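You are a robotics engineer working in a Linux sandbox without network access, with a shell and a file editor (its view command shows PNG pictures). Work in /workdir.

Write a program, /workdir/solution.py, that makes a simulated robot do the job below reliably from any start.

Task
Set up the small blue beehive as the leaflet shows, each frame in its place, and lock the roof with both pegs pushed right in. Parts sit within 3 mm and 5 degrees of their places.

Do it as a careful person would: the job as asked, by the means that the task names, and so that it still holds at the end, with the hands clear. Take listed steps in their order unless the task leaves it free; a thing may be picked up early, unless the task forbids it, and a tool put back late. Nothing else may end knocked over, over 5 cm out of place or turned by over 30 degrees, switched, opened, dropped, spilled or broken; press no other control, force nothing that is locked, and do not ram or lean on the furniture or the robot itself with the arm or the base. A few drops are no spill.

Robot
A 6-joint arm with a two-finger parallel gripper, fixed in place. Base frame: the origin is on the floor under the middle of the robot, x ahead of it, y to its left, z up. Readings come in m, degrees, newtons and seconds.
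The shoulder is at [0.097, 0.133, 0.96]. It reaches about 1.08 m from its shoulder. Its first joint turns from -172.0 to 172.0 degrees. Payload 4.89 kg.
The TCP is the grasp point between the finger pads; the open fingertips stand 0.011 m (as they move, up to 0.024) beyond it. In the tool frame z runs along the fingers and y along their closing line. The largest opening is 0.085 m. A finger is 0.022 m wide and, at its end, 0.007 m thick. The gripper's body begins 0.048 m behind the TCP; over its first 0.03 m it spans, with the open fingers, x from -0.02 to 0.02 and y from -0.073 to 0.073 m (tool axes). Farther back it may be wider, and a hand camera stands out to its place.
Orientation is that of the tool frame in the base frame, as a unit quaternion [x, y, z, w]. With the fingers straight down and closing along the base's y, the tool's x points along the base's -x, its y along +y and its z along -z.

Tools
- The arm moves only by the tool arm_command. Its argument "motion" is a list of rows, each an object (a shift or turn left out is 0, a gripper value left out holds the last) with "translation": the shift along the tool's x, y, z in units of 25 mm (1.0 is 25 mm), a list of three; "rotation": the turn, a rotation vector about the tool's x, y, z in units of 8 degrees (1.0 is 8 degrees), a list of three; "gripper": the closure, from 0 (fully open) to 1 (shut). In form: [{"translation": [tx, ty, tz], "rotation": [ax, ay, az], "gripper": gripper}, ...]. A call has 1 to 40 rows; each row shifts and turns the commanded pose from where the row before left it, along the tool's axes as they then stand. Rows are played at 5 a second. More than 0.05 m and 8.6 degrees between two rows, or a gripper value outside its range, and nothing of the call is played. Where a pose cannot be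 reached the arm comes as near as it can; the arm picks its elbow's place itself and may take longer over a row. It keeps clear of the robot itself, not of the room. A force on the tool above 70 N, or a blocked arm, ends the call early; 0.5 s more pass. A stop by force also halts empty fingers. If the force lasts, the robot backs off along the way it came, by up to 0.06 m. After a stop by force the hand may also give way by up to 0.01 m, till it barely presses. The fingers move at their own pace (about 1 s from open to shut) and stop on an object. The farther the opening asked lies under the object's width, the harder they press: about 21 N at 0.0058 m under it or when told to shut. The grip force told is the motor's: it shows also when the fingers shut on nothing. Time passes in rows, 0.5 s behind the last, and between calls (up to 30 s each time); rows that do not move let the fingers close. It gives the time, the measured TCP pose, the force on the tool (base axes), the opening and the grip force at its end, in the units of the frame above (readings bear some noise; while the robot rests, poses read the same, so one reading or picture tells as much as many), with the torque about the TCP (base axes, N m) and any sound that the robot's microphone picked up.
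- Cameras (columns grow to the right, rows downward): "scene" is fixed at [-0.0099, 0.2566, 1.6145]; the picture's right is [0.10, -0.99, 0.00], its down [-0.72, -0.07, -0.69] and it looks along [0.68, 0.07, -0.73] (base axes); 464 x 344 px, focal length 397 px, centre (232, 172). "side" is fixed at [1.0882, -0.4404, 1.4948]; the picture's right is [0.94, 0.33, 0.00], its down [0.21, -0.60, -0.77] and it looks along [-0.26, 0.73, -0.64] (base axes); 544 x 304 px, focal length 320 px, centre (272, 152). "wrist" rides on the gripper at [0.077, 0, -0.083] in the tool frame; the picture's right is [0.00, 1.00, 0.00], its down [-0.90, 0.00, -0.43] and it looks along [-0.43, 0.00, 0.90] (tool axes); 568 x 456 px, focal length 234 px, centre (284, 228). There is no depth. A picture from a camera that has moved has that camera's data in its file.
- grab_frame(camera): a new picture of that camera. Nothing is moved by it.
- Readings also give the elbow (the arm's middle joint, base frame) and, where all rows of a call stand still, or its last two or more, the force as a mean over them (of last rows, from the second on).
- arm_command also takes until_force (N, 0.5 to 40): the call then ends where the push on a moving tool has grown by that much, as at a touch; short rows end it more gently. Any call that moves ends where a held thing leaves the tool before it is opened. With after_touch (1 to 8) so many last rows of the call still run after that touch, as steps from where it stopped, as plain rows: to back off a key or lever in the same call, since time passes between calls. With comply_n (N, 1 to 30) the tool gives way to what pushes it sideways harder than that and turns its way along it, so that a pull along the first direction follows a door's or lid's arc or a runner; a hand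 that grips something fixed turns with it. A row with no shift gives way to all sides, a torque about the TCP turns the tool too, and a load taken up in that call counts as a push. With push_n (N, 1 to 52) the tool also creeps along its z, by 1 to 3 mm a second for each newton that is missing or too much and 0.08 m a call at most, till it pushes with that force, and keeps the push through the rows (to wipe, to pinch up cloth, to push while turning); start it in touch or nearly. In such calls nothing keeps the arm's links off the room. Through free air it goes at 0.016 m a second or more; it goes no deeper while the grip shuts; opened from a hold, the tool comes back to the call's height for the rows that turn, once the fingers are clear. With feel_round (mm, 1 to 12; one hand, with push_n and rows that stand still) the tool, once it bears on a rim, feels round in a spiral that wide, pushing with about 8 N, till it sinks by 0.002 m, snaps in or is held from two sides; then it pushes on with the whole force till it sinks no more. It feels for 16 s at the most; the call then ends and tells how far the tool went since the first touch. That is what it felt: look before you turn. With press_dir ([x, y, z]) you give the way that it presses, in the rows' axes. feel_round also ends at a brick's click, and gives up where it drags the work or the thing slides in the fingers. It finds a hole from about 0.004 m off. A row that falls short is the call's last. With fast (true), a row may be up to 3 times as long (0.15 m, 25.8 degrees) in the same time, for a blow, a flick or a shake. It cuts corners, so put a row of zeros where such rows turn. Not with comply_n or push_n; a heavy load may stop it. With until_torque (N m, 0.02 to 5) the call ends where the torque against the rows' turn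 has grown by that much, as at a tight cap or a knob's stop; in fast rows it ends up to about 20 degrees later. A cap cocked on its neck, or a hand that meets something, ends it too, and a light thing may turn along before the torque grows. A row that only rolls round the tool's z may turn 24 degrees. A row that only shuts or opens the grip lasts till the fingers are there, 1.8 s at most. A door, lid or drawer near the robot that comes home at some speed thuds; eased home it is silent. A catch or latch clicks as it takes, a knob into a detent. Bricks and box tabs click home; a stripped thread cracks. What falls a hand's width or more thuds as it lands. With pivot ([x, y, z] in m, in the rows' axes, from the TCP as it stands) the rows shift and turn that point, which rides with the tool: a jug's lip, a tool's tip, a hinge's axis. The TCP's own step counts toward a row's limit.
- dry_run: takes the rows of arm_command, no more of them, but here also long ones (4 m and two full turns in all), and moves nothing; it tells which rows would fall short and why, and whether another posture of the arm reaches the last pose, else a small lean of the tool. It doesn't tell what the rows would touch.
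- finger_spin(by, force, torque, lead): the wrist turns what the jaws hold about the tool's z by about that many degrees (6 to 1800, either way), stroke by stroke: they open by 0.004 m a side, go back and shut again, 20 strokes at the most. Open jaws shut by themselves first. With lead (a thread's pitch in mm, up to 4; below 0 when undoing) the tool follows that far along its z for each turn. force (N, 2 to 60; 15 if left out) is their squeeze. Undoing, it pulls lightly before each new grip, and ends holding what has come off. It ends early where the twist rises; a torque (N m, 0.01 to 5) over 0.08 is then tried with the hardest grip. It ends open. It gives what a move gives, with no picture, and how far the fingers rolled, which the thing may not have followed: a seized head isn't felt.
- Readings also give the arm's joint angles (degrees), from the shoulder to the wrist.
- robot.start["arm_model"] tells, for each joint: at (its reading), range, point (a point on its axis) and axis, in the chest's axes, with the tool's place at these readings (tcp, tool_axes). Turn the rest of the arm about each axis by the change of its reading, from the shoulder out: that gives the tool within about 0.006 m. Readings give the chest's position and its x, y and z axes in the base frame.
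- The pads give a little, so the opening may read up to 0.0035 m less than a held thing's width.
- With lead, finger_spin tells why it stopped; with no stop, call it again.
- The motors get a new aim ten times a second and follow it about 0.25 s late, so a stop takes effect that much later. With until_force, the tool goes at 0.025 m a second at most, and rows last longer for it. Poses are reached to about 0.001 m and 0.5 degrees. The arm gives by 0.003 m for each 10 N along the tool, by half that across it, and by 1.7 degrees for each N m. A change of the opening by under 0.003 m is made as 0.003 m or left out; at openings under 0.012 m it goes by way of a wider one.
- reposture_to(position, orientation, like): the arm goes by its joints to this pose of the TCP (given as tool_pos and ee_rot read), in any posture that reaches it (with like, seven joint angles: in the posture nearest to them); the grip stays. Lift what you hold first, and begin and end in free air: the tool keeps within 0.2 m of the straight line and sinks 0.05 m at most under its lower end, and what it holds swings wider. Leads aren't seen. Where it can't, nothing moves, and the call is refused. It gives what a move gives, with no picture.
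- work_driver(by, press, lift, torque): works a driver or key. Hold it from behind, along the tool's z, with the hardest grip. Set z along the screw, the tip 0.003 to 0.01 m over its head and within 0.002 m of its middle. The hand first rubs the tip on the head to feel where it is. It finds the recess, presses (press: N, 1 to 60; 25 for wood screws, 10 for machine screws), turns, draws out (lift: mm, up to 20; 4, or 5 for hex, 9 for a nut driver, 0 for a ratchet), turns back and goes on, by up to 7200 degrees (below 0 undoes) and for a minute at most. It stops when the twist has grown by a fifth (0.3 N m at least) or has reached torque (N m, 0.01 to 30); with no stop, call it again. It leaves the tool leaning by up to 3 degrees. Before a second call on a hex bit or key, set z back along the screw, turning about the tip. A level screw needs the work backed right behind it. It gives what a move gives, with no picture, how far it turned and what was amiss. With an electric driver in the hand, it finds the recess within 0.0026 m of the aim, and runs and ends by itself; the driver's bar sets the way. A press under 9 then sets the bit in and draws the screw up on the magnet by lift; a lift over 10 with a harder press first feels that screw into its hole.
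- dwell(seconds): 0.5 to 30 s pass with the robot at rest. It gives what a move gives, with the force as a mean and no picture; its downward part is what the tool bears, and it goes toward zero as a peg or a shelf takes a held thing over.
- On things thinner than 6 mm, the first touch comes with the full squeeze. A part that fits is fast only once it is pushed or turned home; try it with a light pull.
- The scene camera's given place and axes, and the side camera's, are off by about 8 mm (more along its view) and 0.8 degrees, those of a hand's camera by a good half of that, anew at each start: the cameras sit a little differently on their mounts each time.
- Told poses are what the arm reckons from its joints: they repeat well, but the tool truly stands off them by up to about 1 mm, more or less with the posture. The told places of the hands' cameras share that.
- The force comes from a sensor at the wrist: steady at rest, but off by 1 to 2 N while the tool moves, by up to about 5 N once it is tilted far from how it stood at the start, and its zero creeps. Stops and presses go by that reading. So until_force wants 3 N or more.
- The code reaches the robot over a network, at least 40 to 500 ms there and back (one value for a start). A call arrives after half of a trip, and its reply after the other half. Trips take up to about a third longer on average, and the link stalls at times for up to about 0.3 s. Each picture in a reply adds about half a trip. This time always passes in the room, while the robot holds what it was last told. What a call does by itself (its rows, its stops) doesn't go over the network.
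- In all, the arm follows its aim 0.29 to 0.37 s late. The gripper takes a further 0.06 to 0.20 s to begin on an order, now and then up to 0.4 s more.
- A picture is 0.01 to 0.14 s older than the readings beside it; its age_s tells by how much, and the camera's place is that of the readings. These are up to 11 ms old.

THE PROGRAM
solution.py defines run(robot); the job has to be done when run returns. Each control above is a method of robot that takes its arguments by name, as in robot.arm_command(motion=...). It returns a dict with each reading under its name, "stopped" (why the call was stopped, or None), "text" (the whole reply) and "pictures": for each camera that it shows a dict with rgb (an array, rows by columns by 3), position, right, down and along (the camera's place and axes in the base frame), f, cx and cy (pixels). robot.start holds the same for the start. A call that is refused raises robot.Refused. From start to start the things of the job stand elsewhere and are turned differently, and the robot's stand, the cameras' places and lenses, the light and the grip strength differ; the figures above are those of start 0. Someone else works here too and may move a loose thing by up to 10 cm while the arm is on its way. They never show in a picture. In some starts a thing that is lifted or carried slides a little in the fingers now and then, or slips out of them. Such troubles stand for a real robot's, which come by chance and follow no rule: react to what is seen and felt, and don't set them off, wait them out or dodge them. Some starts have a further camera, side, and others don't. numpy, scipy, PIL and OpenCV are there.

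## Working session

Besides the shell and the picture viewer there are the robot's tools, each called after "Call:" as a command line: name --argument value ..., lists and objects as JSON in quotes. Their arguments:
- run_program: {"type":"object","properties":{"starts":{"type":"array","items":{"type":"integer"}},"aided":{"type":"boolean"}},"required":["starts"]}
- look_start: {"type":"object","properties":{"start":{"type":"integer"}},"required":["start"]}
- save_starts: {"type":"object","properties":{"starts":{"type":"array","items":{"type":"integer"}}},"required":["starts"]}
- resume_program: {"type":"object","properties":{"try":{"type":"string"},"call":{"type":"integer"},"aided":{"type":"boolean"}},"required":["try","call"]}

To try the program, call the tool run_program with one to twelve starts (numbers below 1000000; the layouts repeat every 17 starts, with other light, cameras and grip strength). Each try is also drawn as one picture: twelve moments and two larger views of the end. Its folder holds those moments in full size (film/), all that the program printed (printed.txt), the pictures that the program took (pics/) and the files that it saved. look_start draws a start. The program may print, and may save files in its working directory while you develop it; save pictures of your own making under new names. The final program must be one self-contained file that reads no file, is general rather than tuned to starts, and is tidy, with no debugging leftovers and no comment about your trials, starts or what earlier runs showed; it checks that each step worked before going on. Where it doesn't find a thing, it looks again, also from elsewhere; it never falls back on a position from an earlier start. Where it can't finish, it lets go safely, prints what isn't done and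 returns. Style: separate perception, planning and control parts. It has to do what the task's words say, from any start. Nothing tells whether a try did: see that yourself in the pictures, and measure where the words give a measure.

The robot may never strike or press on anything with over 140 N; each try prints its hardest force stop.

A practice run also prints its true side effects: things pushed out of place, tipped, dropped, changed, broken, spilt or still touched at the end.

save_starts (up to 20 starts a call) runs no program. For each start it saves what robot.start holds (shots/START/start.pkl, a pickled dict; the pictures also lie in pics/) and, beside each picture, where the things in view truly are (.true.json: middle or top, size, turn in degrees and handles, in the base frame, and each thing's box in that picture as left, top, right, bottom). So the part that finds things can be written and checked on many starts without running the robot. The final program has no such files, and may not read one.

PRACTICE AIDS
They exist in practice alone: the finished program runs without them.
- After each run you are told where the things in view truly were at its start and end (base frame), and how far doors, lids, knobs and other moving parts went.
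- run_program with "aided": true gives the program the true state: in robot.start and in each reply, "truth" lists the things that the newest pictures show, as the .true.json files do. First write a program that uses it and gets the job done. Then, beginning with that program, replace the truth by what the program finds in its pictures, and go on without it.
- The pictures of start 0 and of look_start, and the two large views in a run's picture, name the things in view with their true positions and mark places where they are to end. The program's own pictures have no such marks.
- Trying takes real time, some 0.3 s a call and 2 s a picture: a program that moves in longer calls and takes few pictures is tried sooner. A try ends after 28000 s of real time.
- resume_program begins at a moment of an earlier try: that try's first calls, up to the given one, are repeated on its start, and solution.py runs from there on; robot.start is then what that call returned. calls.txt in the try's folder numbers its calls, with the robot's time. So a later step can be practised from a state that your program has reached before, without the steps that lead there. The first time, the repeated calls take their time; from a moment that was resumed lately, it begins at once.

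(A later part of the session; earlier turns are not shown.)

```bash
cd /workdir && cat src/i_job.py
```

```text
# ======================================================================================
# The job: looking for things
# ======================================================================================

# Where the camera is pointed, in mm from the hive; some with its distance, heading and lean.
HIVE_SIGHTS = [((0, 0, 116), 0.2, 0, -15), ((0, 0, 116), 0.2, -60, 5), ((0, 0, 116), 0.2, -130, -10),
               ((0, -40, 90), 0.25, 0, 25), ((0, 0, 116), 0.2, 60, 5), ((0, 0, 116), 0.2, 130, -10)]
SURVEY = [(-350, 70, 60), (-200, 70, 60), (-330, -120, 0), (-120, -120, 0), (80, -120, 0), (260, -120, 0),
          (420, -100, 0), (350, 70, 60), (200, 90, 60)]
SEARCH = [(x, y, 50) for x in span(440, 220) for y in (-140, 90)]
ROUND_SIGHTS = [((0, 0), 0), ((-60, 40), 70), ((60, 40), -70), ((0, -80), 0), ((0, 70), 150)]
HIGHEST = 205 * MM


class Scout:
    """Takes the hand camera round to find things, and keeps the scene up to date."""

    def __init__(self, mover, start):
        self.mover, self.start = mover, start
        self.arm, self.planner, self.scene = mover.arm, mover.planner, mover.scene

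    def room_views(self):
        """Pictures of the room: those of the start first, then new ones from high up all round the robot."""
        top = tool_pose(self.start)
        for name, picture in self.start["pictures"].items():
            yield View(picture, top, self.start["gripper_width"]) if name == "wrist" else View(picture)
        below = [([box((-2000, 2000), (-2000, 2000), (-500, -30))], pose(top[:3, 3]))]
        for bearing in (0, 40, -40, 80, -80):
            point = self.planner.arm.foot * (1, 1, 0) + apply(turn(Z, bearing), (0.5, 0, top[2, 3] + 0.1))
            legs = self.planner.route(self.arm.at, hand_pose(point, bearing), self.mover.load(), [], below)
            if legs is not None:
                self.mover.follow(legs)
                yield self.arm.look()

    def find_hive(self):
        """Finds the hive, and with it the hand camera's true place. Gives the views taken of it."""
        for room in self.room_views():
            for rough in spot_hive(room, self.start["tool_pos"][2]):
                away = rough[:3, 1] @ (rough[:3, 3] - self.planner.arm.foot) > 0
                self.scene.begin(rough @ turn(Z, 0 if away else 180))
                view = self.mover.visit(apply(rough, (0, 0, 116 * MM)), 0.36, lean=-10, height=HIGHEST)
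                found = view and sight_hive(view, self.scene.bench)
                if not found or not found.good(0.6):
                    continue
                self.scene.begin(found.at)
                views = [view, *filter(None, (self.mover.visit(apply(found.at, MM * np.array(point)), *sight)
                                              for point, *sight in HIVE_SIGHTS))]
                found, mount = calibrate(views, found.at)
                if found.good(0.6):
                    self.scene.begin(found.at)
                    self.arm.mount = mount
                    return views
        raise DeadEnd("the hive was not found")

    def survey(self):
        """Finds the hive, looks over the whole board and takes stock of the parts."""
        views = self.find_hive()
        views += filter(None, (self.mover.visit(apply(self.scene.bench, MM * np.array(spot)), 0.29) for spot in SURVEY))
        self.scene.add_board(views)
        gains = self.scene.colour_gains(views)
        self.arm.gains = self.arm.gains * gains
        for view in views:
            view.balance(gains)
        self.scene.add_parts(views)
        for kind in self.scene.missing():
            self.search(kind, self.scene.hive.middle)
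        self.scene.add_stands(views)

    def inspect(self, point):
        """Close views of a point from three sides."""
        return list(filter(None, (self.mover.visit(point, 0.21, heading, lean, 50 * MM)
                                  for heading, lean in ((0, 20), (70, 5), (-70, 5)))))

    def view_side(self, at, marks, least):
        """A view of marks on the side of a part that faces along its -y, if there is one so square on."""
        marks, bodies, ahead = apply(at, marks), self.scene.occluders(), at[:3, 1]

        def shows(eye):
            return np.mean((unit(marks - eye) @ ahead) * ~hidden(eye, marks, bodies)) > least

        heading = np.degrees(np.arctan2(ahead[1], ahead[0])) - yaw_of(self.scene.bench) - 90
        return self.mover.visit(marks.mean(0), 0.27, heading, 20, shows=shows)

    def confirm(self, part, views=()):
        """Looks closely at a loose part and fits it anew. If it is not there, it is forgotten."""
        views = [*views, *self.inspect(part.middle)]
        if part.kind == "gate":
            face = part.shape.points[part.shape.points[:, 1] < -3 * MM]
            sides = (self.view_side(part.at @ turn(Z, angle), face, least)
                     for least, angle in itertools.product((0.6, 0.4), (0, 180)))
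            views += itertools.islice(filter(None, sides), 1)
        if not self.scene.refit(part, views):
            self.scene.things.remove(part)

    def add_strays(self, views, point):
        """Takes note of the missing parts that these views of a point show, once a close look has borne them out."""
        for kind in self.scene.missing():
            part = self.scene.stray(kind, views, point)
            if part is not None:
                self.scene.things.append(part)
                self.confirm(part, views)

    def look_round(self, point, turned):
        """Looks at a point from all round, and takes note of the parts that have come there or left it.

        Those that have come are placed first: they may hide others, which would then seem to have left.
        """
        point = apply(self.scene.bench, (*apply(inverse(self.scene.bench), point)[:2], 50 * MM))
        views = list(filter(None, (self.mover.visit(point + self.scene.bench[:3, :2] @ offset * MM, 0.32,
                                                    heading + turned, height=HIGHEST)
                                   for offset, heading in ROUND_SIGHTS)))
        if len(views) < 3:
            return
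        self.add_strays(views, point)
        left = [part for part in self.scene.loose()
                if self.scene.gone(part, views[0]) and self.scene.track(part, views) is False]
        for part in left:
            self.scene.things.remove(part)
        if left:
            self.add_strays(views, point)

    def search(self, kind, near, turns=(0,)):
        """Looks for the missing parts of a kind round a point, then all over the table, the nearest spots first."""
        spots = sorted(apply(self.scene.bench, MM * np.array(SEARCH)), key=lambda spot: np.linalg.norm(spot - near))
        for turned, spot in itertools.product(turns, [near, *spots]):
            if kind in self.scene.missing():
                self.look_round(spot, turned)

    def lose(self, part):
        """Forgets where a part is, and looks for it again."""
        if part in self.scene.things:
            self.scene.things.remove(part)
        self.search(part.kind, part.middle)

    def examine(self, part):
        """Makes sure of where a loose part is, and looks for it if it is not there."""
        self.confirm(part)
        self.search(part.kind, part.middle)

    def view_front(self, at, least):
        """A view of the side of the roof that is its front if it has this pose."""
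        return self.view_side(at, ROOF_FRONT.points[::3], least)

    def orient_roof(self, roof):
        """Finds out which long side of the roof is its front, from the holes and the number on it."""
        for least, angle in itertools.product((0.55, 0.4, 0.25), (0, 180)):
            view = self.view_front(roof.at @ turn(Z, angle), least)
            if view is None:
                continue
            if not self.scene.track(roof, [view]):
                self.examine(roof)
                raise Mishap("the roof is not where it was")
            found = check(ROOF_FRONT, [view], roof.at @ turn(Z, angle), self.scene.occluders(roof))
            if found.count >= 30 and not 0.3 < found.support < 0.5:
                roof.at = roof.at @ turn(Z, angle if found.support > 0.4 else angle + 180)
                return

    def track_site(self, step, views):
        """Fits the thing that takes a step's part, and the thing that this sits on."""
        site = self.scene.parts(step.site)[0]
        for thing in (site.base, site):
            if thing is not None and thing.kind != "board":
                self.scene.track(thing, views)

    def check_hive(self):
        """Takes close views of the hive and fits it anew, also if it has been pushed aside. Gives the views."""
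        hive = self.scene.hive
        views = self.inspect(apply(hive.at, HIVE.top))
        if self.scene.track(hive, views) is False:
            moved = settle(HIVE, views, hive.at, 100, 30, RESTING, self.scene.occluders(hive))
            if moved.good(0.65, 200):
                hive.at = moved.at
        return views

    def sits(self, part, step, views):
        """Whether the views show a part in its place; None if it is out of sight."""
        self.track_site(step, views)
        site = self.scene.parts(step.site)[0]
        guesses = [site.at @ pose(-MM * short * step.way) @ step.rest for short in (0, 5, 10, 16)]
        seen = self.scene.track_placed(part, views, guesses)
        return seen and bool(step.met_by(inverse(site.at) @ part.at))

    def verify(self, part, step, views):
        """Whether a part sits in its place. Unless these views show it so, close ones are taken as well."""
        return (self.sits(part, step, views)
                or self.sits(part, step, views + self.inspect(apply(part.at, part.shape.top))))

    def displaced(self, step, views):
        """Whether a step's part has clearly left its place."""
        self.track_site(step, views)
        seated = fit(step.part.shape, views, step.part.at, SEATED, bodies=self.scene.occluders(step.part))
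        return seated.count >= 60 and seated.support < 0.6 and self.verify(step.part, step, views) is False


# ======================================================================================
# The job: taking parts and putting them in
# ======================================================================================

# Offsets from the true line for one go after another at putting a part in: ahead, aside and twisted (mm).
NUDGES = [(0, 0, 0), (0, 0, 0), (1, 0, 0), (-1, 0, 0), (0, 1, 0), (0, -1, 0), (0, 0, 1), (0, 0, -1),
          (2, 0, 0), (-2, 0, 0)]
# How far short of its place in each of these things a part may be felt to stop, and still count as there (mm).
SHORTFALL = {"hive": 2.2, "roof": 2.2, "crown board": 4.5, "board": 6}


class Fitter:
    """Takes parts and puts them in their places, checking each move by sight and by touch."""

    def __init__(self, mover, scout):
        self.mover, self.scout = mover, scout
        self.arm, self.planner, self.scene = mover.arm, mover.planner, mover.scene
        self.handling = Handling(self.planner, self.scene)
        self.gripped, self.wedged, self.origin, self.trail = None, False, None, []

    def review(self, part):
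        """Looks at a part and what lies round it. Whatever has left its place is looked for again."""
        view = self.arm.look()
        lost = [part] if self.scene.track(part, [view]) is False else [
            thing for thing in self.scene.loose()
            if thing is not part and np.linalg.norm(thing.middle - part.middle) < 0.2 and self.scene.gone(thing, view)]
        if lost:
            self.mover.back_off()
            self.scout.lose(lost[0])
            raise Mishap(f"the {lost[0].kind} is not where it was")

    def come_to(self, part, step):
        """Brings the open hand before a part. Gives the way to take it and the step that the grip is for."""
        for _ in range(3):
            plan = (step and self.handling.plan(part, step)) or self.handling.plan_aside(part)
            if plan is None:
                break
            taking, target = plan
            planned = part.at = part.at @ taking.symmetry
            before = self.planner.standoff(planned @ taking.grip.tool, Load(taking.opening), self.scene.bodies(part))
            if not self.mover.travel(before):
                self.handling.failed.append(planned @ taking.grip.tool)
                continue
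            self.arm.open(taking.opening)
            self.review(part)
            if part.kind == "cork":
                part.at = min((part.at @ turn(Z, angle) for angle in span(30, 1)), key=lambda at: gap(at, planned)[1])
            distance, angle = gap(planned @ taking.grip.tool, part.at @ taking.grip.tool)
            if distance < 4 * MM and angle < 5:
                self.mover.follow([line(self.arm.at, part.at @ inverse(planned) @ self.arm.at)])
                return taking, target
        self.handling.failed.append(pose(part.middle))
        self.scout.examine(part)
        raise Mishap(f"the hand cannot get at the {part.kind}")

    def close_in(self, part, taking):
        """Puts the fingers round a part and shuts them. Tells what went wrong, if anything."""
        for _ in range(2):
            aim = part.at @ taking.grip.tool
            if not self.mover.reach(aim, 5, 4 * MM):
                return f"the fingers met something at the {part.kind}"
            self.review(part)
            if gap(aim, part.at @ taking.grip.tool)[0] > 3 * MM:
                return f"the {part.kind} is not quite where it was"
            if gap(self.arm.at, part.at @ taking.grip.tool)[0] < 1.2 * MM:
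                break
        self.arm.shut()
        if not -5 * MM < self.arm.opening - taking.grip.width < 2.5 * MM:
            self.arm.open(taking.opening)
            return f"the grip on the {part.kind} failed"
        return None

    def take(self, part, step):
        """Takes a part and lifts it a little. Gives the step that the grip is for."""
        taking, target = self.come_to(part, step)
        trouble = self.close_in(part, taking)
        if trouble:
            self.handling.failed.append(part.at @ taking.grip.tool)
            self.mover.back_off()
            self.scout.examine(part)
            raise Mishap(trouble)
        off = untwist(inverse(part.at @ taking.grip.tool) @ self.arm.at) * (1, 0, 1, 0, 1, 0)
        self.origin, self.trail = part.at, []
        square = taking.grip.square
        self.wedged = self.arm.opening > square.width + 0.4 * MM
        self.mover.held, self.mover.width, self.mover.bumped = part, max(square.width, self.arm.opening), False
        part.base, part.local = self.arm, inverse((taking.grip if self.wedged else square).tool @ twist(off))
        self.gripped = part.local
        out = self.planner.way_out(self.arm.at, self.mover.load(), self.scene.bodies(part))
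        self.mover.feel(shift(z=LIFT) @ self.arm.at if out is None else out, 14, 3 * MM)
        return target

    def tool_for(self, step, local):
        """Where the tool is when the held part has this pose in the step's site."""
        return self.scene.site(step) @ local @ inverse(self.mover.held.local)

    def line_up(self, step, stop):
        """Holds the part at a stop before its place, by what the camera sees of both."""
        for _ in range(3):
            aim = self.tool_for(step, stop)
            if gap(self.arm.aim, aim)[0] > 1 * MM and not self.mover.reach(aim, 8, 5 * MM):
                raise Mishap(f"the {step.kind} met something on its way")
            view = self.arm.look()
            self.gripped = self.scene.track_held(self.mover.held, view, self.gripped, self.wedged, self.mover.bumped)
            self.scout.track_site(step, [view])
            if gap(aim, self.tool_for(step, stop))[0] < 2 * MM:
                break

    def slide_in(self, step, ahead, aside, twisted):
        """One go at moving the part from the last stop into its place, nudged by so many millimetres off the true
        line. It goes on until it is felt to arrive, or as far as the fingers can. Tells whether it got there."""
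        part, side, last_stop = self.mover.held, self.arm.at[:3, 1], self.tool_for(step, step.stops[-1])
        way = self.scene.site(step)[:3, :3] @ step.way
        early = self.handling.release_gap(self.tool_for(step, step.place), self.mover.width, way,
                                          self.scene.bodies(part))
        if early is None:
            early = self.handling.release_gap(self.tool_for(step, step.place), self.mover.width, way,
                                              self.scene.bodies(part), -0.7 * MM)
        if early is None:
            raise Mishap(f"the {step.kind} has shifted too far in the fingers")
        middle, across = pose(part.middle), np.array([unit(np.cross(side, way)), side])
        spin = turn(way, np.degrees(twisted * 1.5 * MM / max(part.shape.radius, 0.05)))
        start = pose(MM * np.array([ahead, aside]) @ across) @ middle @ spin @ inverse(middle) @ last_stop
        self.mover.feel(start, 8, 3 * MM)
        self.arm.trim(start, across, 0.55 * MM)
        end = self.tool_for(step, step.before(early))
        depth = (end - self.arm.at)[:3, 3] @ way + (0 if early else 6 * MM)
        self.mover.feel(pose(depth * way) @ self.arm.aim, 6 if step.site == "roof" else 4, 1.5 * MM)
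        if (end - self.arm.at)[:3, 3] @ way > SHORTFALL[step.site] * MM:
            self.mover.follow([line(self.arm.at, last_stop)])
            return False
        if early:
            self.arm.trim(end, across[1:], 0.4 * MM)
        return True

    def put_in(self, step):
        """Brings the held part into its place, as far as the fingers can go with it."""
        if not self.mover.travel(self.tool_for(step, step.stops[0])):
            raise Mishap(f"there is no way for the {step.kind}")
        for stop in step.stops:
            self.line_up(step, stop)
            self.trail.append(self.arm.at)
        for number, nudge in enumerate(NUDGES):
            if number:
                self.line_up(step, step.stops[-1])
            if self.slide_in(step, *nudge):
                return
        raise Mishap(f"the {step.kind} does not go in")

    def let_go(self, step):
        """Lets go of the part where the step has brought it, and draws back. Gives the part if it sits in its place."""
        part, site = self.mover.release(), self.scene.parts(step.site)[0]
        part.at = site.at @ step.rest
        self.mover.back_off()
        views = [self.arm.look()]
        if step.site == "board":
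            if not self.scene.track(part, views):
                self.scout.examine(part)
            return None
        part.attach(site)
        if part.kind == "roof":
            views += filter(None, [self.scout.view_front(part.at, 0.4)])
        if not self.scout.verify(part, step, views):
            part.attach(None)
            self.scout.examine(part)
            raise Mishap(f"the {part.kind} does not sit right")
        if part.kind == "roof" and check(ROOF_FRONT, views, part.at).support < 0.3:
            part.attach(None)
            part.at = part.at @ turn(Z, 180)
            raise Mishap("the roof is on back to front")
        return part

    def move(self, part, step):
        """Takes a part towards a step's place, or without a step out of the way. Gives it once it sits in its place."""
        target = self.take(part, step)
        self.put_in(target)
        return self.let_go(target)

    def put_back(self):
        """Sets the held part down: on a free stretch of the board, or where it was taken from."""
        part, bodies = self.mover.held, self.scene.bodies(self.mover.held)
        while self.trail:
            self.mover.feel(self.trail.pop(), 15, 5 * MM)
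        back = [set_down(part.kind, inverse(self.scene.parts("board")[0].at) @ self.origin)]
        spots = [(self.handling.placing(inverse(part.local), self.mover.width, spot, bodies), spot)
                 for spot in self.handling.spots(part)]
        spots = [spot for _, spot in sorted((pair for pair in spots if pair[0] is not None), key=lambda pair: pair[0])]
        for spot in back + spots if self.origin[2, 2] > 0.999 and part.kind != "gate" else spots + back:
            if self.mover.travel(self.tool_for(spot, spot.stops[0])):
                self.put_in(spot)
                self.let_go(spot)
                return

    def empty_hand(self):
        """After a mishap: puts back what is still held, and looks for what has slipped out."""
        try:
            if self.mover.holds():
                self.handling.failed.append(self.origin @ inverse(self.gripped))
                self.put_back()
        except Mishap as mishap:
            print(f"while putting it back: {mishap}")
        if self.mover.holds():
            self.arm.feel(shift(z=-self.arm.at[2, 3] + self.scene.bench[2, 3]) @ self.arm.at, 4, 4 * MM)
        if self.mover.held is not None:
            part = self.mover.release()
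            self.scene.things.remove(part)
            self.mover.back_off()
            self.scout.lose(part)

    def push_home(self, step):
        """Pushes a peg right in with the shut fingers. Tells whether it was felt to be in."""
        def tool(distance):
            return self.scene.parts("roof")[0].at @ step.before(distance) @ PEG_PUSH.tool

        self.arm.shut()
        if not self.mover.travel(tool(25 * MM)):
            raise Mishap("there is no way to the peg")
        self.scout.track_site(step, [self.arm.look()])
        self.mover.feel(tool(-3 * MM), 4, 1.5 * MM)
        short = (tool(0) - self.arm.at)[:3, 3] @ self.scene.parts("roof")[0].at[:3, 1]
        self.mover.follow([line(self.arm.at, tool(25 * MM))])
        return short < 2.5 * MM


# ======================================================================================
# The job: the leaflet's steps in their order
# ======================================================================================

MOST_MISHAPS, MOST_GOES = 7, 14
COVERS = {"crown board": FRAMES, "roof": ("crown board", "cork", "queen cage")}
# Besides mishaps, these are what views that show too little to work with can raise.
SETBACKS = (Mishap, ValueError, LookupError, cv2.error)


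class Job:
    def __init__(self, robot):
        planner, self.scene = Planner(robot.start), Scene()
        self.mover = Mover(Arm(robot, planner.bracket), planner, self.scene)
        self.scout = Scout(self.mover, robot.start)
        self.fitter = Fitter(self.mover, self.scout)
        self.steps, self.locked = leaflet(), False
        self.goes, self.mishaps = collections.Counter(), collections.Counter()

    def steps_of(self, *kinds):
        return [step for step in self.steps if step.kind in kinds]

    def choose(self, step):
        """The loose part for a step. Of two alike, it is the one that has given less trouble, else the nearer one."""
        self.scout.search(step.kind, self.scene.hive.middle, (35, -35))
        if step.kind in self.scene.missing():
            raise DeadEnd(f"the {step.kind} was not found")
        return min((part for part in self.scene.loose() if part.kind == step.kind),
                   key=lambda part: self.fitter.handling.failures(pose(part.middle), 60 * MM, 181)
                   + np.linalg.norm(part.middle - self.scene.hive.middle))

    def found_in_place(self, step):
        """A loose part that has come to sit in the step's place already, or None."""
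        site = self.scene.parts(step.site)[0]
        for part in self.scene.loose():
            if part.kind == step.kind and step.met_by(inverse(site.at) @ part.at):
                part.attach(site)
                return part
        return None

    def recheck(self, steps, views):
        """Makes sure that the parts of these steps still sit in their places; else they are to be done again."""
        for step in steps:
            if self.scout.displaced(step, views):
                part, step.part = step.part, None
                part.attach(None)
                self.scout.examine(part)
                step.part = self.found_in_place(step)
        if any(step.part is None for step in steps):
            raise Mishap("an earlier part has left its place")

    def carry_out(self, step):
        """One go at a step. Before the crown board or the roof covers other parts, those are checked once more."""
        if step.kind in COVERS:
            self.recheck(self.steps_of(*COVERS[step.kind]), self.scout.check_hive())
        elif self.mishaps[step.name] > 1 and step.site == "hive":
            self.scout.check_hive()
        part = self.choose(step)
        if part.kind == "roof":
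            self.scout.orient_roof(part)
        step.part = self.found_in_place(step)
        if step.part is not None:
            return
        if blocker := self.fitter.handling.blocker(part, step):
            self.fitter.move(blocker, None)
        else:
            step.part = self.fitter.move(part, step)

    def lock(self):
        """Pushes both pegs right in, and looks at the finished hive once more."""
        pegs = self.steps_of("peg")
        for step in pegs:
            if not any(self.fitter.push_home(step) for _ in range(3)):
                raise Mishap(f"{step.name}: it does not go right in")
        roof = self.scene.parts("roof")[0]
        views = list(filter(None, [self.mover.visit(apply(roof.at, (0, -75 * MM, 0)), 0.25, 0, 25)]))
        self.recheck(pegs, views)
        self.locked = True

    def next_task(self):
        """The name of what is to be done next, and the call that has a go at it."""
        if not self.scene.parts("board"):
            return "taking stock", self.scout.survey
        for step in self.steps:
            if step.part is None:
                return step.name, functools.partial(self.carry_out, step)
        return "pegs pushed right in", self.lock

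    def work(self):
        while not self.locked:
            name, task = self.next_task()
            self.goes[name] += 1
            if self.goes[name] > MOST_GOES or self.mishaps[name] > MOST_MISHAPS:
                raise DeadEnd(f"too many tries at: {name}")
            try:
                self.fitter.empty_hand()
                task()
            except SETBACKS as setback:
                print(f"{name}: {setback}")
                self.mishaps[name] += 1

    def run(self):
        try:
            self.work()
            print("the hive is set up and locked")
        except DeadEnd as trouble:
            undone = [step.name for step in self.steps if step.part is None]
            print(f"gave up ({trouble}); not done: {', '.join([*undone, 'pegs pushed right in'])}")
        with contextlib.suppress(*SETBACKS):
            self.fitter.empty_hand()
            if self.scene.hive is not None:
                self.mover.visit(self.scene.hive.middle, 0.4, lean=10)


def run(robot):
    Job(robot).run()
```

```bash
cd /workdir && cat src/d4_scene.py && cat src/d2_fallen.py
```

```text
# ======================================================================================
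# Perception: what stands where
# ======================================================================================

STEADY = freedom((1.2, 1.2, 0.35), (0.05, 0.05, 1.2))
SEATED = freedom(0.6, 0.6)
RESTING = freedom((30, 30, 0.8), (0.1, 0.1, 20))
TILTED = freedom((30, 30, 6), (5, 5, 20))
FIRM = freedom((0.25, 0.15, 0.25), (0.1, 0.25, 0.15))
# Ways in which a held part may have shifted: the support below which each is tried, the least number of edge points
# that it takes, its freedom, and the grid that is searched.
SLIDES = [(0.92, 0, freedom((0.4, 0.2, 4), (0.3, 1, 0.4)), offset_grid(zs=span(9, 1.5) + 6)),
          (0.8, 0, freedom((0.4, 0.2, 4), (0.3, 4, 0.4)),
           offset_grid(zs=span(12, 1.5) + 3, turns=span(20, 2.5), axis=Y)),
          (0.7, 80, freedom((3, 0.4, 6), (1.5, 8, 2)),
           offset_grid(span(12, 1.5), zs=span(12, 1.5) + 3, turns=span(20, 2.5), axis=Y))]
TWISTS = [(0.8, 0, freedom((1, 0.4, 4), (1, 3, 10)), offset_grid(zs=span(6, 1.5) + 3, turns=span(30, 1)))]
WEDGES = [(0.85, 0, freedom((1, 1.5, 3), (5, 2, 5)), offset_grid(zs=span(3, 1.5), turns=span(14, 1), axis=axis))
          for axis in (X, Z)]
GROUNDS = MM * np.array([0, -12])  # the board and the table
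LEDGES = MM * np.array([12, 22, 122])  # the hive's floor, the gate's holder and the crown board
TABLE = [box((-900, 900), (-500, 900), (-100, -12))]
LEAFLET = [box((-900, 900), (255, 900), (-12, 275))]
ROOF_FRONT = SHAPES["roof"].only("front")
ROOF_PLACE = shift(z=75 * MM)
FRAMES = ("honey frame", "wax frame", "feeder")
BOARD_COLOUR = np.array([0.408, 0.333, 0.259])


class Thing:
    """A part of the kit, or a stand. While it sits in another thing or in the hand, it moves with that."""

    def __init__(self, kind, shape, at):
        self.kind, self.shape = kind, shape
        self.base, self.local = None, at

    @property
    def at(self):
        return self.local if self.base is None else self.base.at @ self.local

    @at.setter
    def at(self, at):
        self.local = at if self.base is None else inverse(self.base.at) @ at

    @property
    def middle(self):
        return apply(self.at, self.shape.middle)

    def attach(self, base):
        at, self.base = self.at, base
        self.at = at


def levelled(at):
    return flat_pose(*at[:3, 3], yaw_of(at))


class Scene:
    """What is known to stand on the table. `bench` is the frame of the hive as it was first found."""

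    def __init__(self):
        self.hive, self.bench, self.things = None, None, []

    def begin(self, hive):
        self.hive = Thing("hive", HIVE, hive)
        self.bench = hive
        self.things = [self.hive]

    def bodies(self, *without):
        return [(TABLE, self.bench), (LEAFLET, self.bench)] + [
            (thing.shape.solids, thing.at) for thing in self.things if thing not in without]

    def occluders(self, *without):
        return self.bodies(*without)[2:]

    def blanket(self, height):
        """A body that covers the whole table up to a height, for ways that must clear things not yet seen."""
        return [box((-900, 900), (-500, 900), (-100, height / MM))], self.bench

    def parts(self, kind):
        return [thing for thing in self.things if thing.kind == kind]

    def loose(self):
        return [thing for thing in self.things if thing.kind in SHAPES and thing.base is None]

    def missing(self):
        return [kind for kind, count in COUNTS.items() if len(self.parts(kind)) < count]

    def site(self, step):
        """The pose of the thing that takes a step's part. A peg goes through the roof and the hive: for it, the
        pose is shifted sideways so that the place lies between their two holes."""
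        at = self.parts(step.site)[0].at
        if step.site != "roof":
            return at
        hole = step.place[:3, 3]
        return at @ shift(x=(apply(inverse(at) @ self.hive.at @ ROOF_PLACE, hole) - hole)[0] / 2)

    def add_board(self, views):
        found = settle(BOARD, views, self.bench @ shift(y=-55 * MM), 40, 4, bodies=self.occluders())
        self.things.append(Thing("board", BOARD, found.at))

    def colour_gains(self, views):
        """The factors for red, green and blue that give the board its own colour in these views."""
        points = apply(self.parts("board")[0].at, MM * np.array([(x, y, 1) for x, y in lattice(span(400, 20),
                                                                                              span(140, 20))]))
        seen = np.median(np.vstack([view.values_at(view.rgb, points, self.occluders()) for view in views]), 0)
        return np.clip(BOARD_COLOUR * seen.sum() / seen, 0.75, 1.33)

    def find(self, kind, faces, views, middle, size, levels):
        area = self.bench @ shift(*apply(inverse(self.bench), middle)[:2])
        return find(SHAPES[kind], faces, views, area, size, levels, self.bodies()[:1] + self.occluders(),
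                    COUNTS[kind] - len(self.parts(kind)))

    def add_parts(self, views):
        """Takes stock of the parts as they are laid out."""
        for kind in self.missing():
            poses = self.find(kind, top_faces(kind), views, apply(self.bench, (0.02, -0.04, 0)), (1.2, 0.6), GROUNDS)
            self.things += [Thing(kind, SHAPES[kind], at) for at in poses]
        self.add_stands(views)

    def stray(self, kind, views, middle):
        """A missing part that these views of a point seem to show, however it may lie; or None."""
        small, shape = tumbled_faces(kind), SHAPES[kind]
        level = self.find(kind, top_faces(kind) + small, views, middle, (0.44, 0.44),
                          [*GROUNDS, *LEDGES] if small else GROUNDS)
        guesses = [] if small else guess_poses(kind, views, middle, 0.25, self.bodies())
        best = likeliest(shape, views, level + guesses, self.occluders())
        if best.good(0.6, 100):
            level = [at for at in level if apart(shape, at, best.at) < 4 * MM] or [best.at]
        if level and (kind not in FRAMES or frame_kind(views, level[0], self.occluders()) == kind):
            return Thing(kind, shape, level[0])
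        return None

    def add_stands(self, views):
        """Adds the stands that the feeder and the gate come in."""
        for feeder in self.parts("feeder"):
            self.add_stand("rack", RACK, views, [feeder.at @ shift(x * MM, 0, -97 * MM) for x in span(92, 46)])
        for gate in self.parts("gate"):
            self.add_stand("holder", HOLDER, views, [gate.at, gate.at @ turn(Z, 180)])

    def add_stand(self, kind, shape, views, guesses):
        if self.parts(kind):
            return
        near = nearest_views(views, guesses[0][:3, 3] + 0.05 * Z, 4) or views
        found = max((settle(shape, near, at, 4, 2, bodies=self.occluders(), tries=1) for at in guesses),
                    key=lambda found: found.support)
        self.things.append(Thing(kind, shape, found.at))

    def gone(self, thing, view):
        """Whether the view shows clearly that a thing is no longer where it was."""
        found = fit(thing.shape, [view], thing.at, STEADY, (4, 3, 2), self.occluders(thing))
        return (found.count >= max(50, len(thing.shape.points) / 6) and found.support < 0.3
                and unit(view.eye - thing.middle)[2] > 0.6)

    def track(self, thing, views):
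        """Fits a resting thing near where it was last seen. Tells whether it is there; None if it is out of sight."""
        bodies = self.occluders(thing)
        at = levelled(thing.at) if thing is self.hive else thing.at
        found = fit(thing.shape, views, at, STEADY, bodies=bodies)
        if found.count < (120 if thing is self.hive else 25):
            return None
        if found.support < 0.72:
            moved = settle(thing.shape, views, at, 8, 8, RESTING, bodies)
            found = moved if moved.good(found.support + 0.1, 40) else found
        if found.support < 0.65 and thing is not self.hive and thing.shape.radius > 40 * MM:
            tilted = fit(thing.shape, views, found.at, TILTED, (6, 5, 4, 3, 2, 1.5, 1.5), bodies)
            found = tilted if tilted.good(found.support + 0.15, 40) else found
        if found.good(0.5):
            thing.at = found.at
        return found.good(0.5)

    def refit(self, thing, views):
        """Fits a loose part anew, however it may lie. Tells whether it is there."""
        bodies = self.occluders(thing)
        steady = fit(thing.shape, views, thing.at, STEADY, bodies=bodies)
        free = likeliest(thing.shape, views, [thing.at], bodies)
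        turned = free.count and gap(free.at, thing.at)[1] > 45 and free.evidence > steady.evidence
        found = free if turned or free.good(steady.support + 0.08, 50) else steady
        there = (found.good(0.55 if found.at[2, 2] > 0.999 else 0.67, 40)
                 and stands_out(thing.shape, views, found.at, bodies))
        if there:
            thing.at = found.at
        return there

    def track_placed(self, thing, views, guesses):
        """Fits a part that may not have gone all the way in. Tells whether it is there; None if it is out of sight."""
        bodies = self.occluders(thing)
        found = fit(thing.shape, views, guesses[0], SEATED, bodies=bodies)
        if found.count < 20:
            return None
        if found.support < 0.9:
            other = max((fit(thing.shape, views, guess, TILTED, (8, 6, 5, 4, 3, 2, 1.5, 1.5), bodies)
                         for guess in guesses), key=lambda other: other.support)
            found = other if other.support > found.support + 0.12 else found
        if found.good(0.55):
            thing.at = found.at
        return found.good(0.55)

    def track_held(self, thing, view, gripped, wedged, bumped):
        """Fits the part in the hand, given its pose there so far. Gives that pose, or a new one if it has slid.

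        Left to itself, a part only sinks between the pads: any other shift has to show very clearly.
        """
        side = view.tool[:3, 1]
        ahead = unit(np.cross(side, -Z))
        pads = pose(apply(view.tool, (0, 0, fingertip(view.opening) - 6 * MM)),
                    np.column_stack([ahead, side, np.cross(ahead, side)]))
        at, bodies = view.tool @ gripped, self.occluders(thing)
        firm = found = fit(thing.shape, [view], at, FIRM, bodies=bodies, frame=pads)
        shifts = [*(WEDGES if wedged else ()), *SLIDES, *(TWISTS if thing.kind == "crown board" else ())]
        for enough, least, free, grid in shifts:
            if found.support < enough and firm.count >= least:
                slid = best_fit(thing.shape, [view], at, pads, grid, 2, free, bodies)
                sunk = apply(at - slid.at, thing.shape.middle)[2] > 1 * MM and gap(at, slid.at)[1] < 3
                needed = max(found.support + 0.1, 0 if sunk or wedged or bumped else firm.support + 0.33)
                found = slid if slid.good(needed) and apart(thing.shape, found.at, slid.at) > 1.3 * MM else found
        if not found.good(0.5):
            return gripped
        thing.at = found.at
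        return gripped if found is firm else thing.local
# ======================================================================================
# Perception: parts that have fallen and may lie in any way
# ======================================================================================

ANYHOW = freedom(10, 10)
QUARTER_TURNS = [pose(rotation=matrix) for matrix in Rotation.create_group("O").as_matrix()]


def along_edges(ends, count):
    """Evenly spread points on each of many straight edges, given by their ends."""
    shares = ((np.arange(count) + 0.5) / count)[:, None]
    return ends[:, None, 0] * (1 - shares) + ends[:, None, 1] * shares


def off_edges(points, ends):
    """How far each of the points is from each of the straight edges."""
    runs = ends[:, 1] - ends[:, 0]
    offsets = points[:, None] - ends[:, 0]
    shares = np.clip(np.sum(offsets * runs, -1) / np.sum(runs * runs, -1), 0, 1)
    return np.linalg.norm(offsets - shares[..., None] * runs, axis=-1)


def picture_edges(view, colour):
    """The straight edges in a picture that border on a colour, each as the rays through its two ends."""
    detector, found = cv2.createLineSegmentDetector(), [np.zeros((0, 1, 4))]
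    grey, red_green, yellow_blue = np.moveaxis(view.signal, 2, 0)
    for image in (90 * np.log1p(grey / 16), 128 + 200 * red_green / (grey + 30), 60 + 150 * yellow_blue / (grey + 30)):
        lines = detector.detect(np.clip(image, 0, 255).astype(np.uint8))[0]
        found += [] if lines is None else [lines]
    ends = np.vstack(found).reshape(-1, 2, 2)
    wanted = view.open_sight
    if colour:
        wanted = cv2.dilate(cv2.blur(view.colours.like(colour).astype(np.float32), (3, 3)), np.ones((5, 5), np.uint8))
    keep = (np.linalg.norm(ends[:, 0] - ends[:, 1], axis=1) > 8) & (sample(wanted, along_edges(ends, 5)).mean(1) > 0.35)
    return view.rays(ends[keep])


def edge_evidence(view, ends):
    """How clearly a view shows each of these edges in space, from 0 to 1."""
    pixels, inside = view.project(along_edges(ends, 7))
    runs = pixels[:, -1] - pixels[:, 0]
    columns, rows = np.moveaxis(np.rint(pixels).astype(int) * inside[..., None], 2, 0)
    return (view.edge_map(0)[layer_of(runs[:, ::-1] * (-1, 1))[:, None], rows, columns] * inside).mean(1) / 255


def crossings(view, rays, other, other_rays):
    """Where in space the edges of one view would be if they were edges of another view: their numbers and ends."""
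    normals = unit(np.cross(other_rays[:, 0], other_rays[:, 1]))
    depths = (normals @ (other.eye - view.eye))[:, None] / (np.einsum("iek,jk->ije", rays, normals) + 1e-12)
    steep = np.abs(unit(np.cross(rays[:, 0], rays[:, 1])) @ normals.T) < 0.985
    i, j = np.nonzero(steep & ((depths > 0.06) & (depths < 0.6)).all(2))
    ends = view.eye + depths[i, j][..., None] * rays[i]
    runs = other_rays[j, 1] - other_rays[j, 0]
    one, two = (np.sort(np.einsum("iek,ik->ie", sight, runs)) for sight in (unit(ends - other.eye), other_rays[j]))
    shared = np.minimum(one[:, 1], two[:, 1]) - np.maximum(one[:, 0], two[:, 0])
    keep = shared > 0.45 * np.maximum(one[:, 1] - one[:, 0], two[:, 1] - two[:, 0])
    return i[keep], ends[keep]


def space_edges(views, colour, middle, reach, bodies):
    """Straight edges in space round a point that belong to none of the known bodies, the clearest first."""
    rays, found = [picture_edges(view, colour) for view in views], []
    for view, own in zip(views, rays):
        others = [(other, theirs) for other, theirs in zip(views, rays) if other is not view]
        numbers, ends = map(np.concatenate, zip(*(crossings(view, own, *other) for other in others)))
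        scores = sum(np.square(edge_evidence(other, ends)) for other, _ in others)
        free = room_at(along_edges(ends, 3).reshape(-1, 3), bodies).reshape(-1, 3)
        known = np.abs(free).max(1) < 2 * MM
        scores *= np.where(known, 1.5, free.min(1) > -2 * MM)
        order = np.argsort(-scores)
        best = order[np.unique(numbers[order], return_index=True)[1]]
        best = best[(scores[best] > 0.5) & ~known[best] & (np.linalg.norm(ends[best, 0] - middle, axis=1) < reach)]
        found += zip(scores[best] * np.linalg.norm(ends[best, 0] - ends[best, 1], axis=1) ** 0.3, ends[best])
    edges = np.zeros((0, 2, 3))
    for _, ends in sorted(found, key=lambda pair: -pair[0]):
        if len(edges) < 200 and (off_edges(ends, edges).max(0) > 2.5 * MM).all():
            edges = np.vstack([edges, [ends]])
    return edges


def corner_frames(edges, slack):
    """For each two edges that are square to each other, in both orders: the frame that they span and their ends in it.

    Its x runs along the first edge, its y along the second, and its z leads from the one to the other.
    """
    runs = unit(edges[:, 1] - edges[:, 0])
    i, j = np.nonzero(np.abs(runs @ runs.T) < slack)
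    z = unit(np.cross(runs[i], runs[j]))
    axes = np.stack([runs[i], np.cross(z, runs[i]), z], -1)
    first, second = ((edges[k] - edges[i, :1]) @ axes for k in (i, j))
    across = second[:, :, 0].mean(1)[:, None]
    frames = np.tile(np.eye(4), (len(i), 1, 1))
    frames[:, :3, :3], frames[:, :3, 3] = axes, edges[i, 0] + across * runs[i]
    return frames, np.column_stack([first[:, :, 0] - across, second[:, :, 1], second[:, :, 2].mean(1)]), i < j


def corner_poses(shape, edges):
    """All poses that lay two of the shape's straight edges on two of these edges in space."""
    own_frames, own_ends, _ = corner_frames(np.vstack([shape.straight, shape.straight[:, ::-1]]), 0.01)
    to_part = np.linalg.inv(own_frames)
    frames, ends, once = corner_frames(edges, 0.13)
    poses = [np.zeros((0, 4, 4))]
    for frame, seen in zip(frames[once], ends[once]):
        over = ((own_ends - seen) * (1, -1, 1, -1, 0)).max(1)
        poses.append(frame @ to_part[(over < 4 * MM) & (np.abs(own_ends[:, 4] - seen[4]) < 2 * MM)])
    return np.vstack(poses)


def rough_scores(shape, views, poses):
    """How well each of very many poses matches the edges in the views, without regard to what hides what."""
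    index = np.flatnonzero(np.isin(shape.kinds, Shape.SHARP))
    index = index[np.linspace(0, len(index) - 1, 90).astype(int)]
    points, tangents = shape.points[index].T, shape.tangents[index].T
    scores = np.zeros(len(poses))
    for view, first in itertools.product(views, range(0, len(poses), 2000)):
        moved = inverse(view.camera) @ poses[first:first + 2000]
        axes = moved[:, :3, :3]
        local, runs = axes @ points + moved[:, :3, 3:], axes @ tangents
        facing = np.minimum(*(np.sum(local * (axes @ side[index].T), 1) for side in (shape.normals, shape.others))) < 0
        flat = local[:, :2] / np.maximum(local[:, 2:], 1e-3)
        runs = runs[:, :2] - flat * runs[:, 2:]
        layers = layer_of(np.column_stack([-runs[:, 1].ravel(), runs[:, 0].ravel()])).reshape(facing.shape)
        columns, rows = (np.clip(np.rint(view.centre[k] + view.focal * flat[:, k]), 0, size - 1).astype(int)
                         for k, size in enumerate((view.width, view.height)))
        scores[first:first + 2000] += np.sum(facing * (view.edge_map(1)[layers, rows, columns] / 255 - 0.2), 1)
    return scores


def guess_poses(kind, views, middle, reach, bodies, count=14):
    """Rough poses of a part that lies anyhow round a point, from the straight edges that the views agree on."""
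    shape = SHAPES[kind]
    poses = corner_poses(shape, space_edges(views, BODY_COLOURS.get(kind), middle, reach, bodies))
    marks = np.vstack([solid.middle + 0.8 * (solid.corners[:8] - solid.middle) for solid in shape.solids])
    points = np.einsum("kij,nj->kni", poses[:, :3, :3], marks) + poses[:, None, :3, 3]
    free = room_at(points.reshape(-1, 3), bodies).reshape(points.shape[:2]).min(1) > -3 * MM
    poses, points = poses[free], np.sort(points[free], 1)
    scores, best = rough_scores(shape, views, poses), []
    while len(best) < count and np.isfinite(scores).any():
        best.append(poses[scores.argmax()])
        scores[np.linalg.norm(points - points[scores.argmax()], axis=2).max(1) < 5 * MM] = -np.inf
    return best


def likeliest(shape, views, guesses, bodies):
    """The best fit of a part that lies anyhow: from these guesses, or turned so that it fills the same room."""
    def best_of(poses):
        fits = [fit(shape, views, at, ANYHOW, (5, 4, 3, 2, 1.5, 1.5), bodies) for at in poses]
        return max((found for found in fits if not overlaps(shape, found.at, bodies, 3 * MM)),
                   key=lambda found: found.evidence, default=Fit(np.eye(4)))

    found, size = best_of(guesses), np.ptp(shape.corners, axis=0)
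    alike = [pose(shape.middle) @ turned @ pose(-shape.middle) for turned in QUARTER_TURNS
             if np.abs(np.abs(turned[:3, :3] @ size) - size).max() < 6 * MM]
    other = best_of([found.at @ turned for turned in alike]) if found.count else found
    return other if other.evidence > found.evidence + 5 else found


def frame_kind(views, at, bodies):
    """Tells the feeder and the two kinds of frame apart, by the colour of the body and by the red mark on top."""
    def lead(colour, xs, ys, zs):
        points = apply(at, MM * np.array(list(itertools.product(xs, ys, zs))))
        return sum(np.sum(view.values_at(view.colours.like(colour), points, bodies) - 0.3) for view in views)

    bodies = [(SHAPES["wax frame"].solids, at), *bodies]
    comb = (-9.5, 9.5), (-20, 0, 20), (-35, -45, -55)
    if lead("green", *comb) + lead("green", (-9, 9), span(54, 9), (0.5,)) > 0:
        return "feeder"
    return "honey frame" if lead("red", (-3, 3), span(28, 7), (0.5,)) > lead("yellow", *comb) else "wax frame"
```

```bash
cd /workdir && cat dbg.py drop0.py sm.py u9.py u10.py c2.py
```

```text
# ---- development wrapper (not part of the final program)
import pickle, time, traceback
LOG=[]; VIEWS=[]; TRUTH={}
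def log(*a): LOG.append(' '.join(str(x) for x in a))
def s6(t):
    d=untwist(t); return '['+' '.join('%.1f'%x for x in np.r_[d[:3]*1000,np.degrees(d[3:])])+']'
class Spy:
    def __init__(self,robot): self.r=robot; self.start=robot.start; self.Refused=robot.Refused; self.n=0; self.clock=0; self.last=None
    def __getattr__(self,name):
        def call(**k):
            r=getattr(self.r,name)(**k); self.n+=1; self.last=r; self.clock=r.get('clock',self.clock)
            if name=='arm_command' and (r.get('stopped') or 'sound' in r or 'heard' in r.get('text','')):
                log(f'   #{self.n} stopped={r.get("stopped")} F={np.round(r["force"],1)} M={np.round(r["moment"],2)} w={r["gripper_width"]}',{k:r[k] for k in r if 'sound' in k or 'heard' in k})
            return r
        return call
def wrap_method(cls,name,before=None,after=None):
    f=getattr(cls,name)
    def g(self,*a,**k):
        c=before(self,*a,**k) if before else None
        r=f(self,*a,**k)
        if after: after(self,c,r,*a,**k)
        return r
    setattr(cls,name,g)
LASTFIT=[]
_fit=fit
def fit(*a,**k):
    r=_fit(*a,**k)
    if isinstance(r,Fit): LASTFIT.append(r)
    return r
def fits_text():
    t=' '.join(f'{f.support:.2f}/{f.count}' for f in LASTFIT[:9]); LASTFIT.clear(); return t
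def _look(self,c,v):
    v.number=len(VIEWS)
    things=[(t.kind,t.at) for t in JOB.scene.things]
    VIEWS.append(dict(pic=self.robot.last['pictures']['wrist'],tool=v.tool,opening=v.opening,mount=self.mount,truth=self.robot.last.get('truth'),things=things,call=self.robot.n,tag=''))
wrap_method(Arm,'look',after=_look)
def _pre(self,thing,*a,**k): LASTFIT.clear(); return thing.at
def _vn(v): return [x.number for x in v] if isinstance(v,list) else v.number
for _n in ('track','track_held','track_placed','refit'):
    wrap_method(Scene,_n,_pre,lambda self,c,r,thing,v,*a,_n=_n: log(f'   {_n} {thing.kind} v{_vn(v)} {r if not isinstance(r,np.ndarray) else "firm" if r is a[0] else "SLID "+s6(inverse(a[0])@r)} d={s6(inverse(c)@thing.at)}',fits_text()))
wrap_method(Scene,'gone',_pre,lambda self,c,r,thing,v: log(f'   gone {thing.kind} v{v.number}',fits_text()) if r else None)
wrap_method(Scene,'add_parts',lambda self,*a: list(self.things),lambda self,c,r,*a: log('   found',[(t.kind,s6(inverse(self.bench)@t.at)) for t in self.things if t not in c],'missing',self.missing()))
wrap_method(Scene,'stray',after=lambda self,c,r,kind,v,m: log(f'   stray {kind} v{_vn(v)} near',(apply(inverse(self.bench),m)[:2]*1000).round(),r and f'{(apply(inverse(self.bench),r.middle)*1000).round()} tilt {np.degrees(np.arccos(min(1,r.at[2,2]))):.0f}'))
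wrap_method(Arm,'feel',after=lambda self,c,r,end,*a,**k: log(f'   #{self.robot.n} feel {r} left={s6(inverse(self.at)@end)} F={np.round(self.robot.last["force"],1)} M={np.round(self.robot.last["moment"],2)}') if not r or a[0]!=8 else None)
wrap_method(Arm,'follow',after=lambda self,c,r,legs,*a: log(f'   #{self.robot.n} follow {r} left={s6(inverse(self.at)@legs[-1].along(1))}') if not r or VERBOSE else None)
wrap_method(Arm,'trim',after=lambda self,c,r,end,axes,slack: log(f'   #{self.robot.n} trim n={self.robot.n-c[0]} from={c[1]} to={(axes@(end-self.at)[:3,3]*1000).round(2)}'),before=lambda self,end,axes,slack:(self.robot.n,(axes@(end-self.at)[:3,3]*1000).round(2)))
wrap_method(Arm,'shut',after=lambda self,c,r: log(f'   #{self.robot.n} shut {self.opening*1000:.1f}'))
wrap_method(Job,'carry_out',before=lambda self,step: log(f'== {step.name} #{self.mover.arm.robot.n} t={self.mover.arm.robot.clock:.0f}'))
wrap_method(Job,'lock',before=lambda self: log(f'== lock #{self.mover.arm.robot.n} t={self.mover.arm.robot.clock:.0f}'))
wrap_method(Handling,'plan',after=lambda self,c,r,part,step: log('   plan',r and f'{r[1].name} z{r[1].place[2,2]:.1f} cost {r[0].cost:.1f} w{r[0].grip.width*1000:.0f} open{r[0].opening*1000:.0f} at {s6(inverse(self.scene.bench)@part.at)}'))
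wrap_method(Fitter,'let_go',before=lambda self,step: self.mover.held,after=lambda self,c,r,step: log(f'   let_go {r is not None} off={s6(inverse(self.scene.parts(step.site)[0].at@step.place)@c.at)}'))
wrap_method(Fitter,'slide_in',after=lambda self,c,r,step,*n: log(f'   slide_in {step.kind} {n} FAILED') if not r else None)
wrap_method(Fitter,'push_home',after=lambda self,c,r,step: log(f'   push {r}'))
wrap_method(Fitter,'empty_hand',before=lambda self: log(f'   recover held={self.mover.held.kind} holds={self.mover.holds()} part',(apply(inverse(self.scene.bench),self.mover.held.middle)*1000).round()) if self.mover.held else None)
_print=print
import sys
def print(*a):
    log('!!',*a); _print(*a)
    e=sys.exc_info()[1]
    if e is not None and not isinstance(e,(Mishap,DeadEnd)): log(traceback.format_exc()); _print('EXC',traceback.format_exc()[-700:])
wrap_method(Handling,'blocker',after=lambda self,c,r,part,step: log('   blocker',r.kind) if r else None)
VERBOSE=False
def run(robot):
    global JOB
    JOB=Job(Spy(robot)); t=time.time()
    try: JOB.run()
    except Exception: print(traceback.format_exc()[-900:])
    _print('real %.0fs cpu %.0fs'%(time.time()-t,time.process_time()))
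    open('log.txt','w').write('\n'.join(LOG)+'\n')
    pickle.dump(dict(views=VIEWS,hive=JOB.scene.bench,mount=JOB.mover.arm.mount),open('views.pkl','wb'))
# ---- injected drops (development only)
import random
RNG=random.Random(); PLAN={}; NOW=[None]
def _go(self,step):
    if not PLAN:
        RNG.seed(int(self.scout.start['pictures']['wrist']['rgb'].sum()))
        for k in RNG.sample(DROPSTEPS,NDROPS): PLAN[k]=1
        PLAN[-1]=0
    NOW[0]=self.steps.index(step)
wrap_method(Job,'carry_out',before=_go)
_follow=Mover.follow
def _follow2(self,legs):
    if self.held is None or not PLAN.get(NOW[0]) or sum(l.length for l in legs)<0.08: return _follow(self,legs)
    PLAN[NOW[0]]-=1; poses=[]
    for leg in legs:
        shares=np.linspace(0,1,int(max(leg.length/0.02,leg.angle/4))+3)[1:]
        poses+=[leg.along(s*s*(3-2*s)) for s in shares]
    n=RNG.randint(2,min(len(poses)-1,MAXROW))
    path=[self.arm.aim,*poses[:n+2]]
    rows=[{"translation":(s[:3]/ROW_SHIFT).tolist(),"rotation":(np.degrees(s[3:])/ROW_TURN).tolist()} for s in (untwist(inverse(a)@b) for a,b in zip(path,path[1:]))]
    rows[n]['gripper']=float(1-(self.width+0.006)/WIDEST)
    self.arm.note(self.arm.robot.arm_command(motion=rows+[STILL]*2)); self.arm.aim=self.arm.at
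    self.arm.shut()
    log('DROP',self.held.kind,'row',n,'of',len(poses),'w',self.arm.opening); _print('DROP',self.held.kind,'row',n,'of',len(poses))
    self.check_hold()
    raise Mishap('injected drop, still held')
Mover.follow=_follow2
"""summary of a run: python sm.py 019"""
import sys,glob,re
for d in sorted(glob.glob(f'runs/{sys.argv[1]}_start*'),key=lambda d:int(d.split('start')[1])):
    try: L=open(d+'/log.txt').read().split('\n')
    except OSError: continue
    if len(sys.argv)>2 and d.split('start')[1] not in sys.argv[2:]: continue
    print('#####',d); on=False
    for i,l in enumerate(L):
        if l.startswith('DROP') or l.startswith('!!'): on=True
        if on and re.search(r'^DROP|^!!|stray|refit|plan |let_go|gone',l):
            l=re.sub(r'v\[(\d+).*?(\d+)\]',r'v\1-\2',l); l=re.sub(r'(\d\.\d\d/\d+ )(\d\.\d\d/\d+ )(.*)',r'\1\2',l); l=re.sub(r'\.\d(?=[ \]])','',l).replace('-0 ','0 ')
            print(i+1,l.strip()[:130])
        if 'let_go True' in l: on=False
from rp import *
vs,room,start=replay('025_start112',lambda k:0.026 if k>53 else 0.0853)
H,mount,things=pickle.load(open('u8.pkl','rb'))
for v in vs: v.camera=v.told@mount
class V: pass
def at_x(t): return apply(inverse(H),t[1][:3,3])[0]*1000
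V.things=[t for t in things if 'frame' not in t[0] and t[0]!='gate']+[('honey frame',H@shift(-0.072,0,0.11)),('honey frame',H@shift(0.036,0,0.11)),('wax frame',H@shift(-0.036,0,0.11)),('gate',H@shift(0,-0.072,0.012))]
sc=scene_from(V,H); shape=SHAPES['wax frame']; p=np.array([0.344,0.562,0.85])
if __name__=='__main__':
    views=vs[54:59]; mid=apply(H,(-0.157,0.058,0.05))
    level=sc.find('wax frame',top_faces('wax frame'),views,mid,(0.44,0.44),GROUNDS); print('level',[show6(inverse(H)@a) for a in level])
    g=guess_poses('wax frame',views,mid,0.25,sc.bodies()); b=likeliest(shape,views,level+g,sc.occluders()); print(b.support,b.count,apply(inverse(H)@b.at,shape.middle),(inverse(H)@b.at)[:3,:3])
    t=sc.stray('wax frame',views,mid); print(t)
    sc.things.append(t)
    vv=vs[54:62]; bodies=sc.occluders(t)
    f=fit(shape,vv,t.at,STEADY,bodies=bodies); print(f.support,f.count); f=likeliest(shape,vv,[t.at],bodies); print(f.support,f.count,[(round(x.support,2),x.count) for x in (check(shape,[v],f.at,bodies) for v in vv)])
    tile([crop(v,p,75,3,[(shape,f.at)],bodies) for v in (vs[54],vs[55],vs[57],vs[59],vs[60],vs[61])],'v/a.png',3)
from u9 import *
def desc(t): return t and (t.kind,(apply(inverse(H),t.middle)*1000).round().tolist(),round(float(np.degrees(np.arccos(min(1,t.at[2,2]))))))
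k=54
for rnd in range(4):
    views=vs[k:k+5]; k+=5; point=apply(H,(*apply(inverse(H),views[0].eye)[:2]+(0,0.045),0.05))
    for part in sc.loose():
        if sc.gone(part,views[0]):
            r=sc.track(part,views); print('gone',desc(part),r)
            if r is False: sc.things.remove(part)
    for kind in sc.missing():
        part=sc.stray(kind,views,point); print(k,'stray',kind,desc(part))
        if part is not None:
            sc.things.append(part); r=sc.refit(part,views+vs[k:k+3]); k+=3; print(' refit',r,desc(part))
            if not r: sc.things.remove(part)
    if 'wax frame' not in sc.missing(): break
from c1 import *
def scene_from(v,H):
    sc=Scene(); sc.begin(H); sc.things=[]
    for k,at in v.things: sc.things.append(Thing(k,ALL[k],at))
    sc.hive=sc.parts('hive')[0]
    return sc
def planner_of(run):
    import re
    k=int(re.search(r'start(\d+)',run).group(1))
    return Planner(pickle.load(open(f'shots/{k%17}/start.pkl','rb')))
if __name__=='__main__':
    vs,H=one('018_start33',[77]); v=vs[0]; sc=scene_from(v,H); pl=planner_of('018_start33')
    for d in (0,10,20,25,40,70):
        tool=v.tool@shift(z=d*MM)
        print(d,[(t.kind,round(1000*pl.free(tool,Load(0.03),[(t.shape.solids,t.at)]),1)) for t in sc.things if pl.free(tool,Load(0.03),[(t.shape.solids,t.at)])<0.029], apply(inverse(H),tool[:3,3])*1000, (inverse(H)@tool)[:3,2],(inverse(H)@tool)[:3,0])
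    ims=[v.rgb]
    vs,H=one('018_start32',[90]); v=vs[0]
    ims.append(overlay(v,[(SHAPES['peg'],at) for k,at in v.things if k=='peg'],1))
    tile(ims,'v/a.png',2)
```

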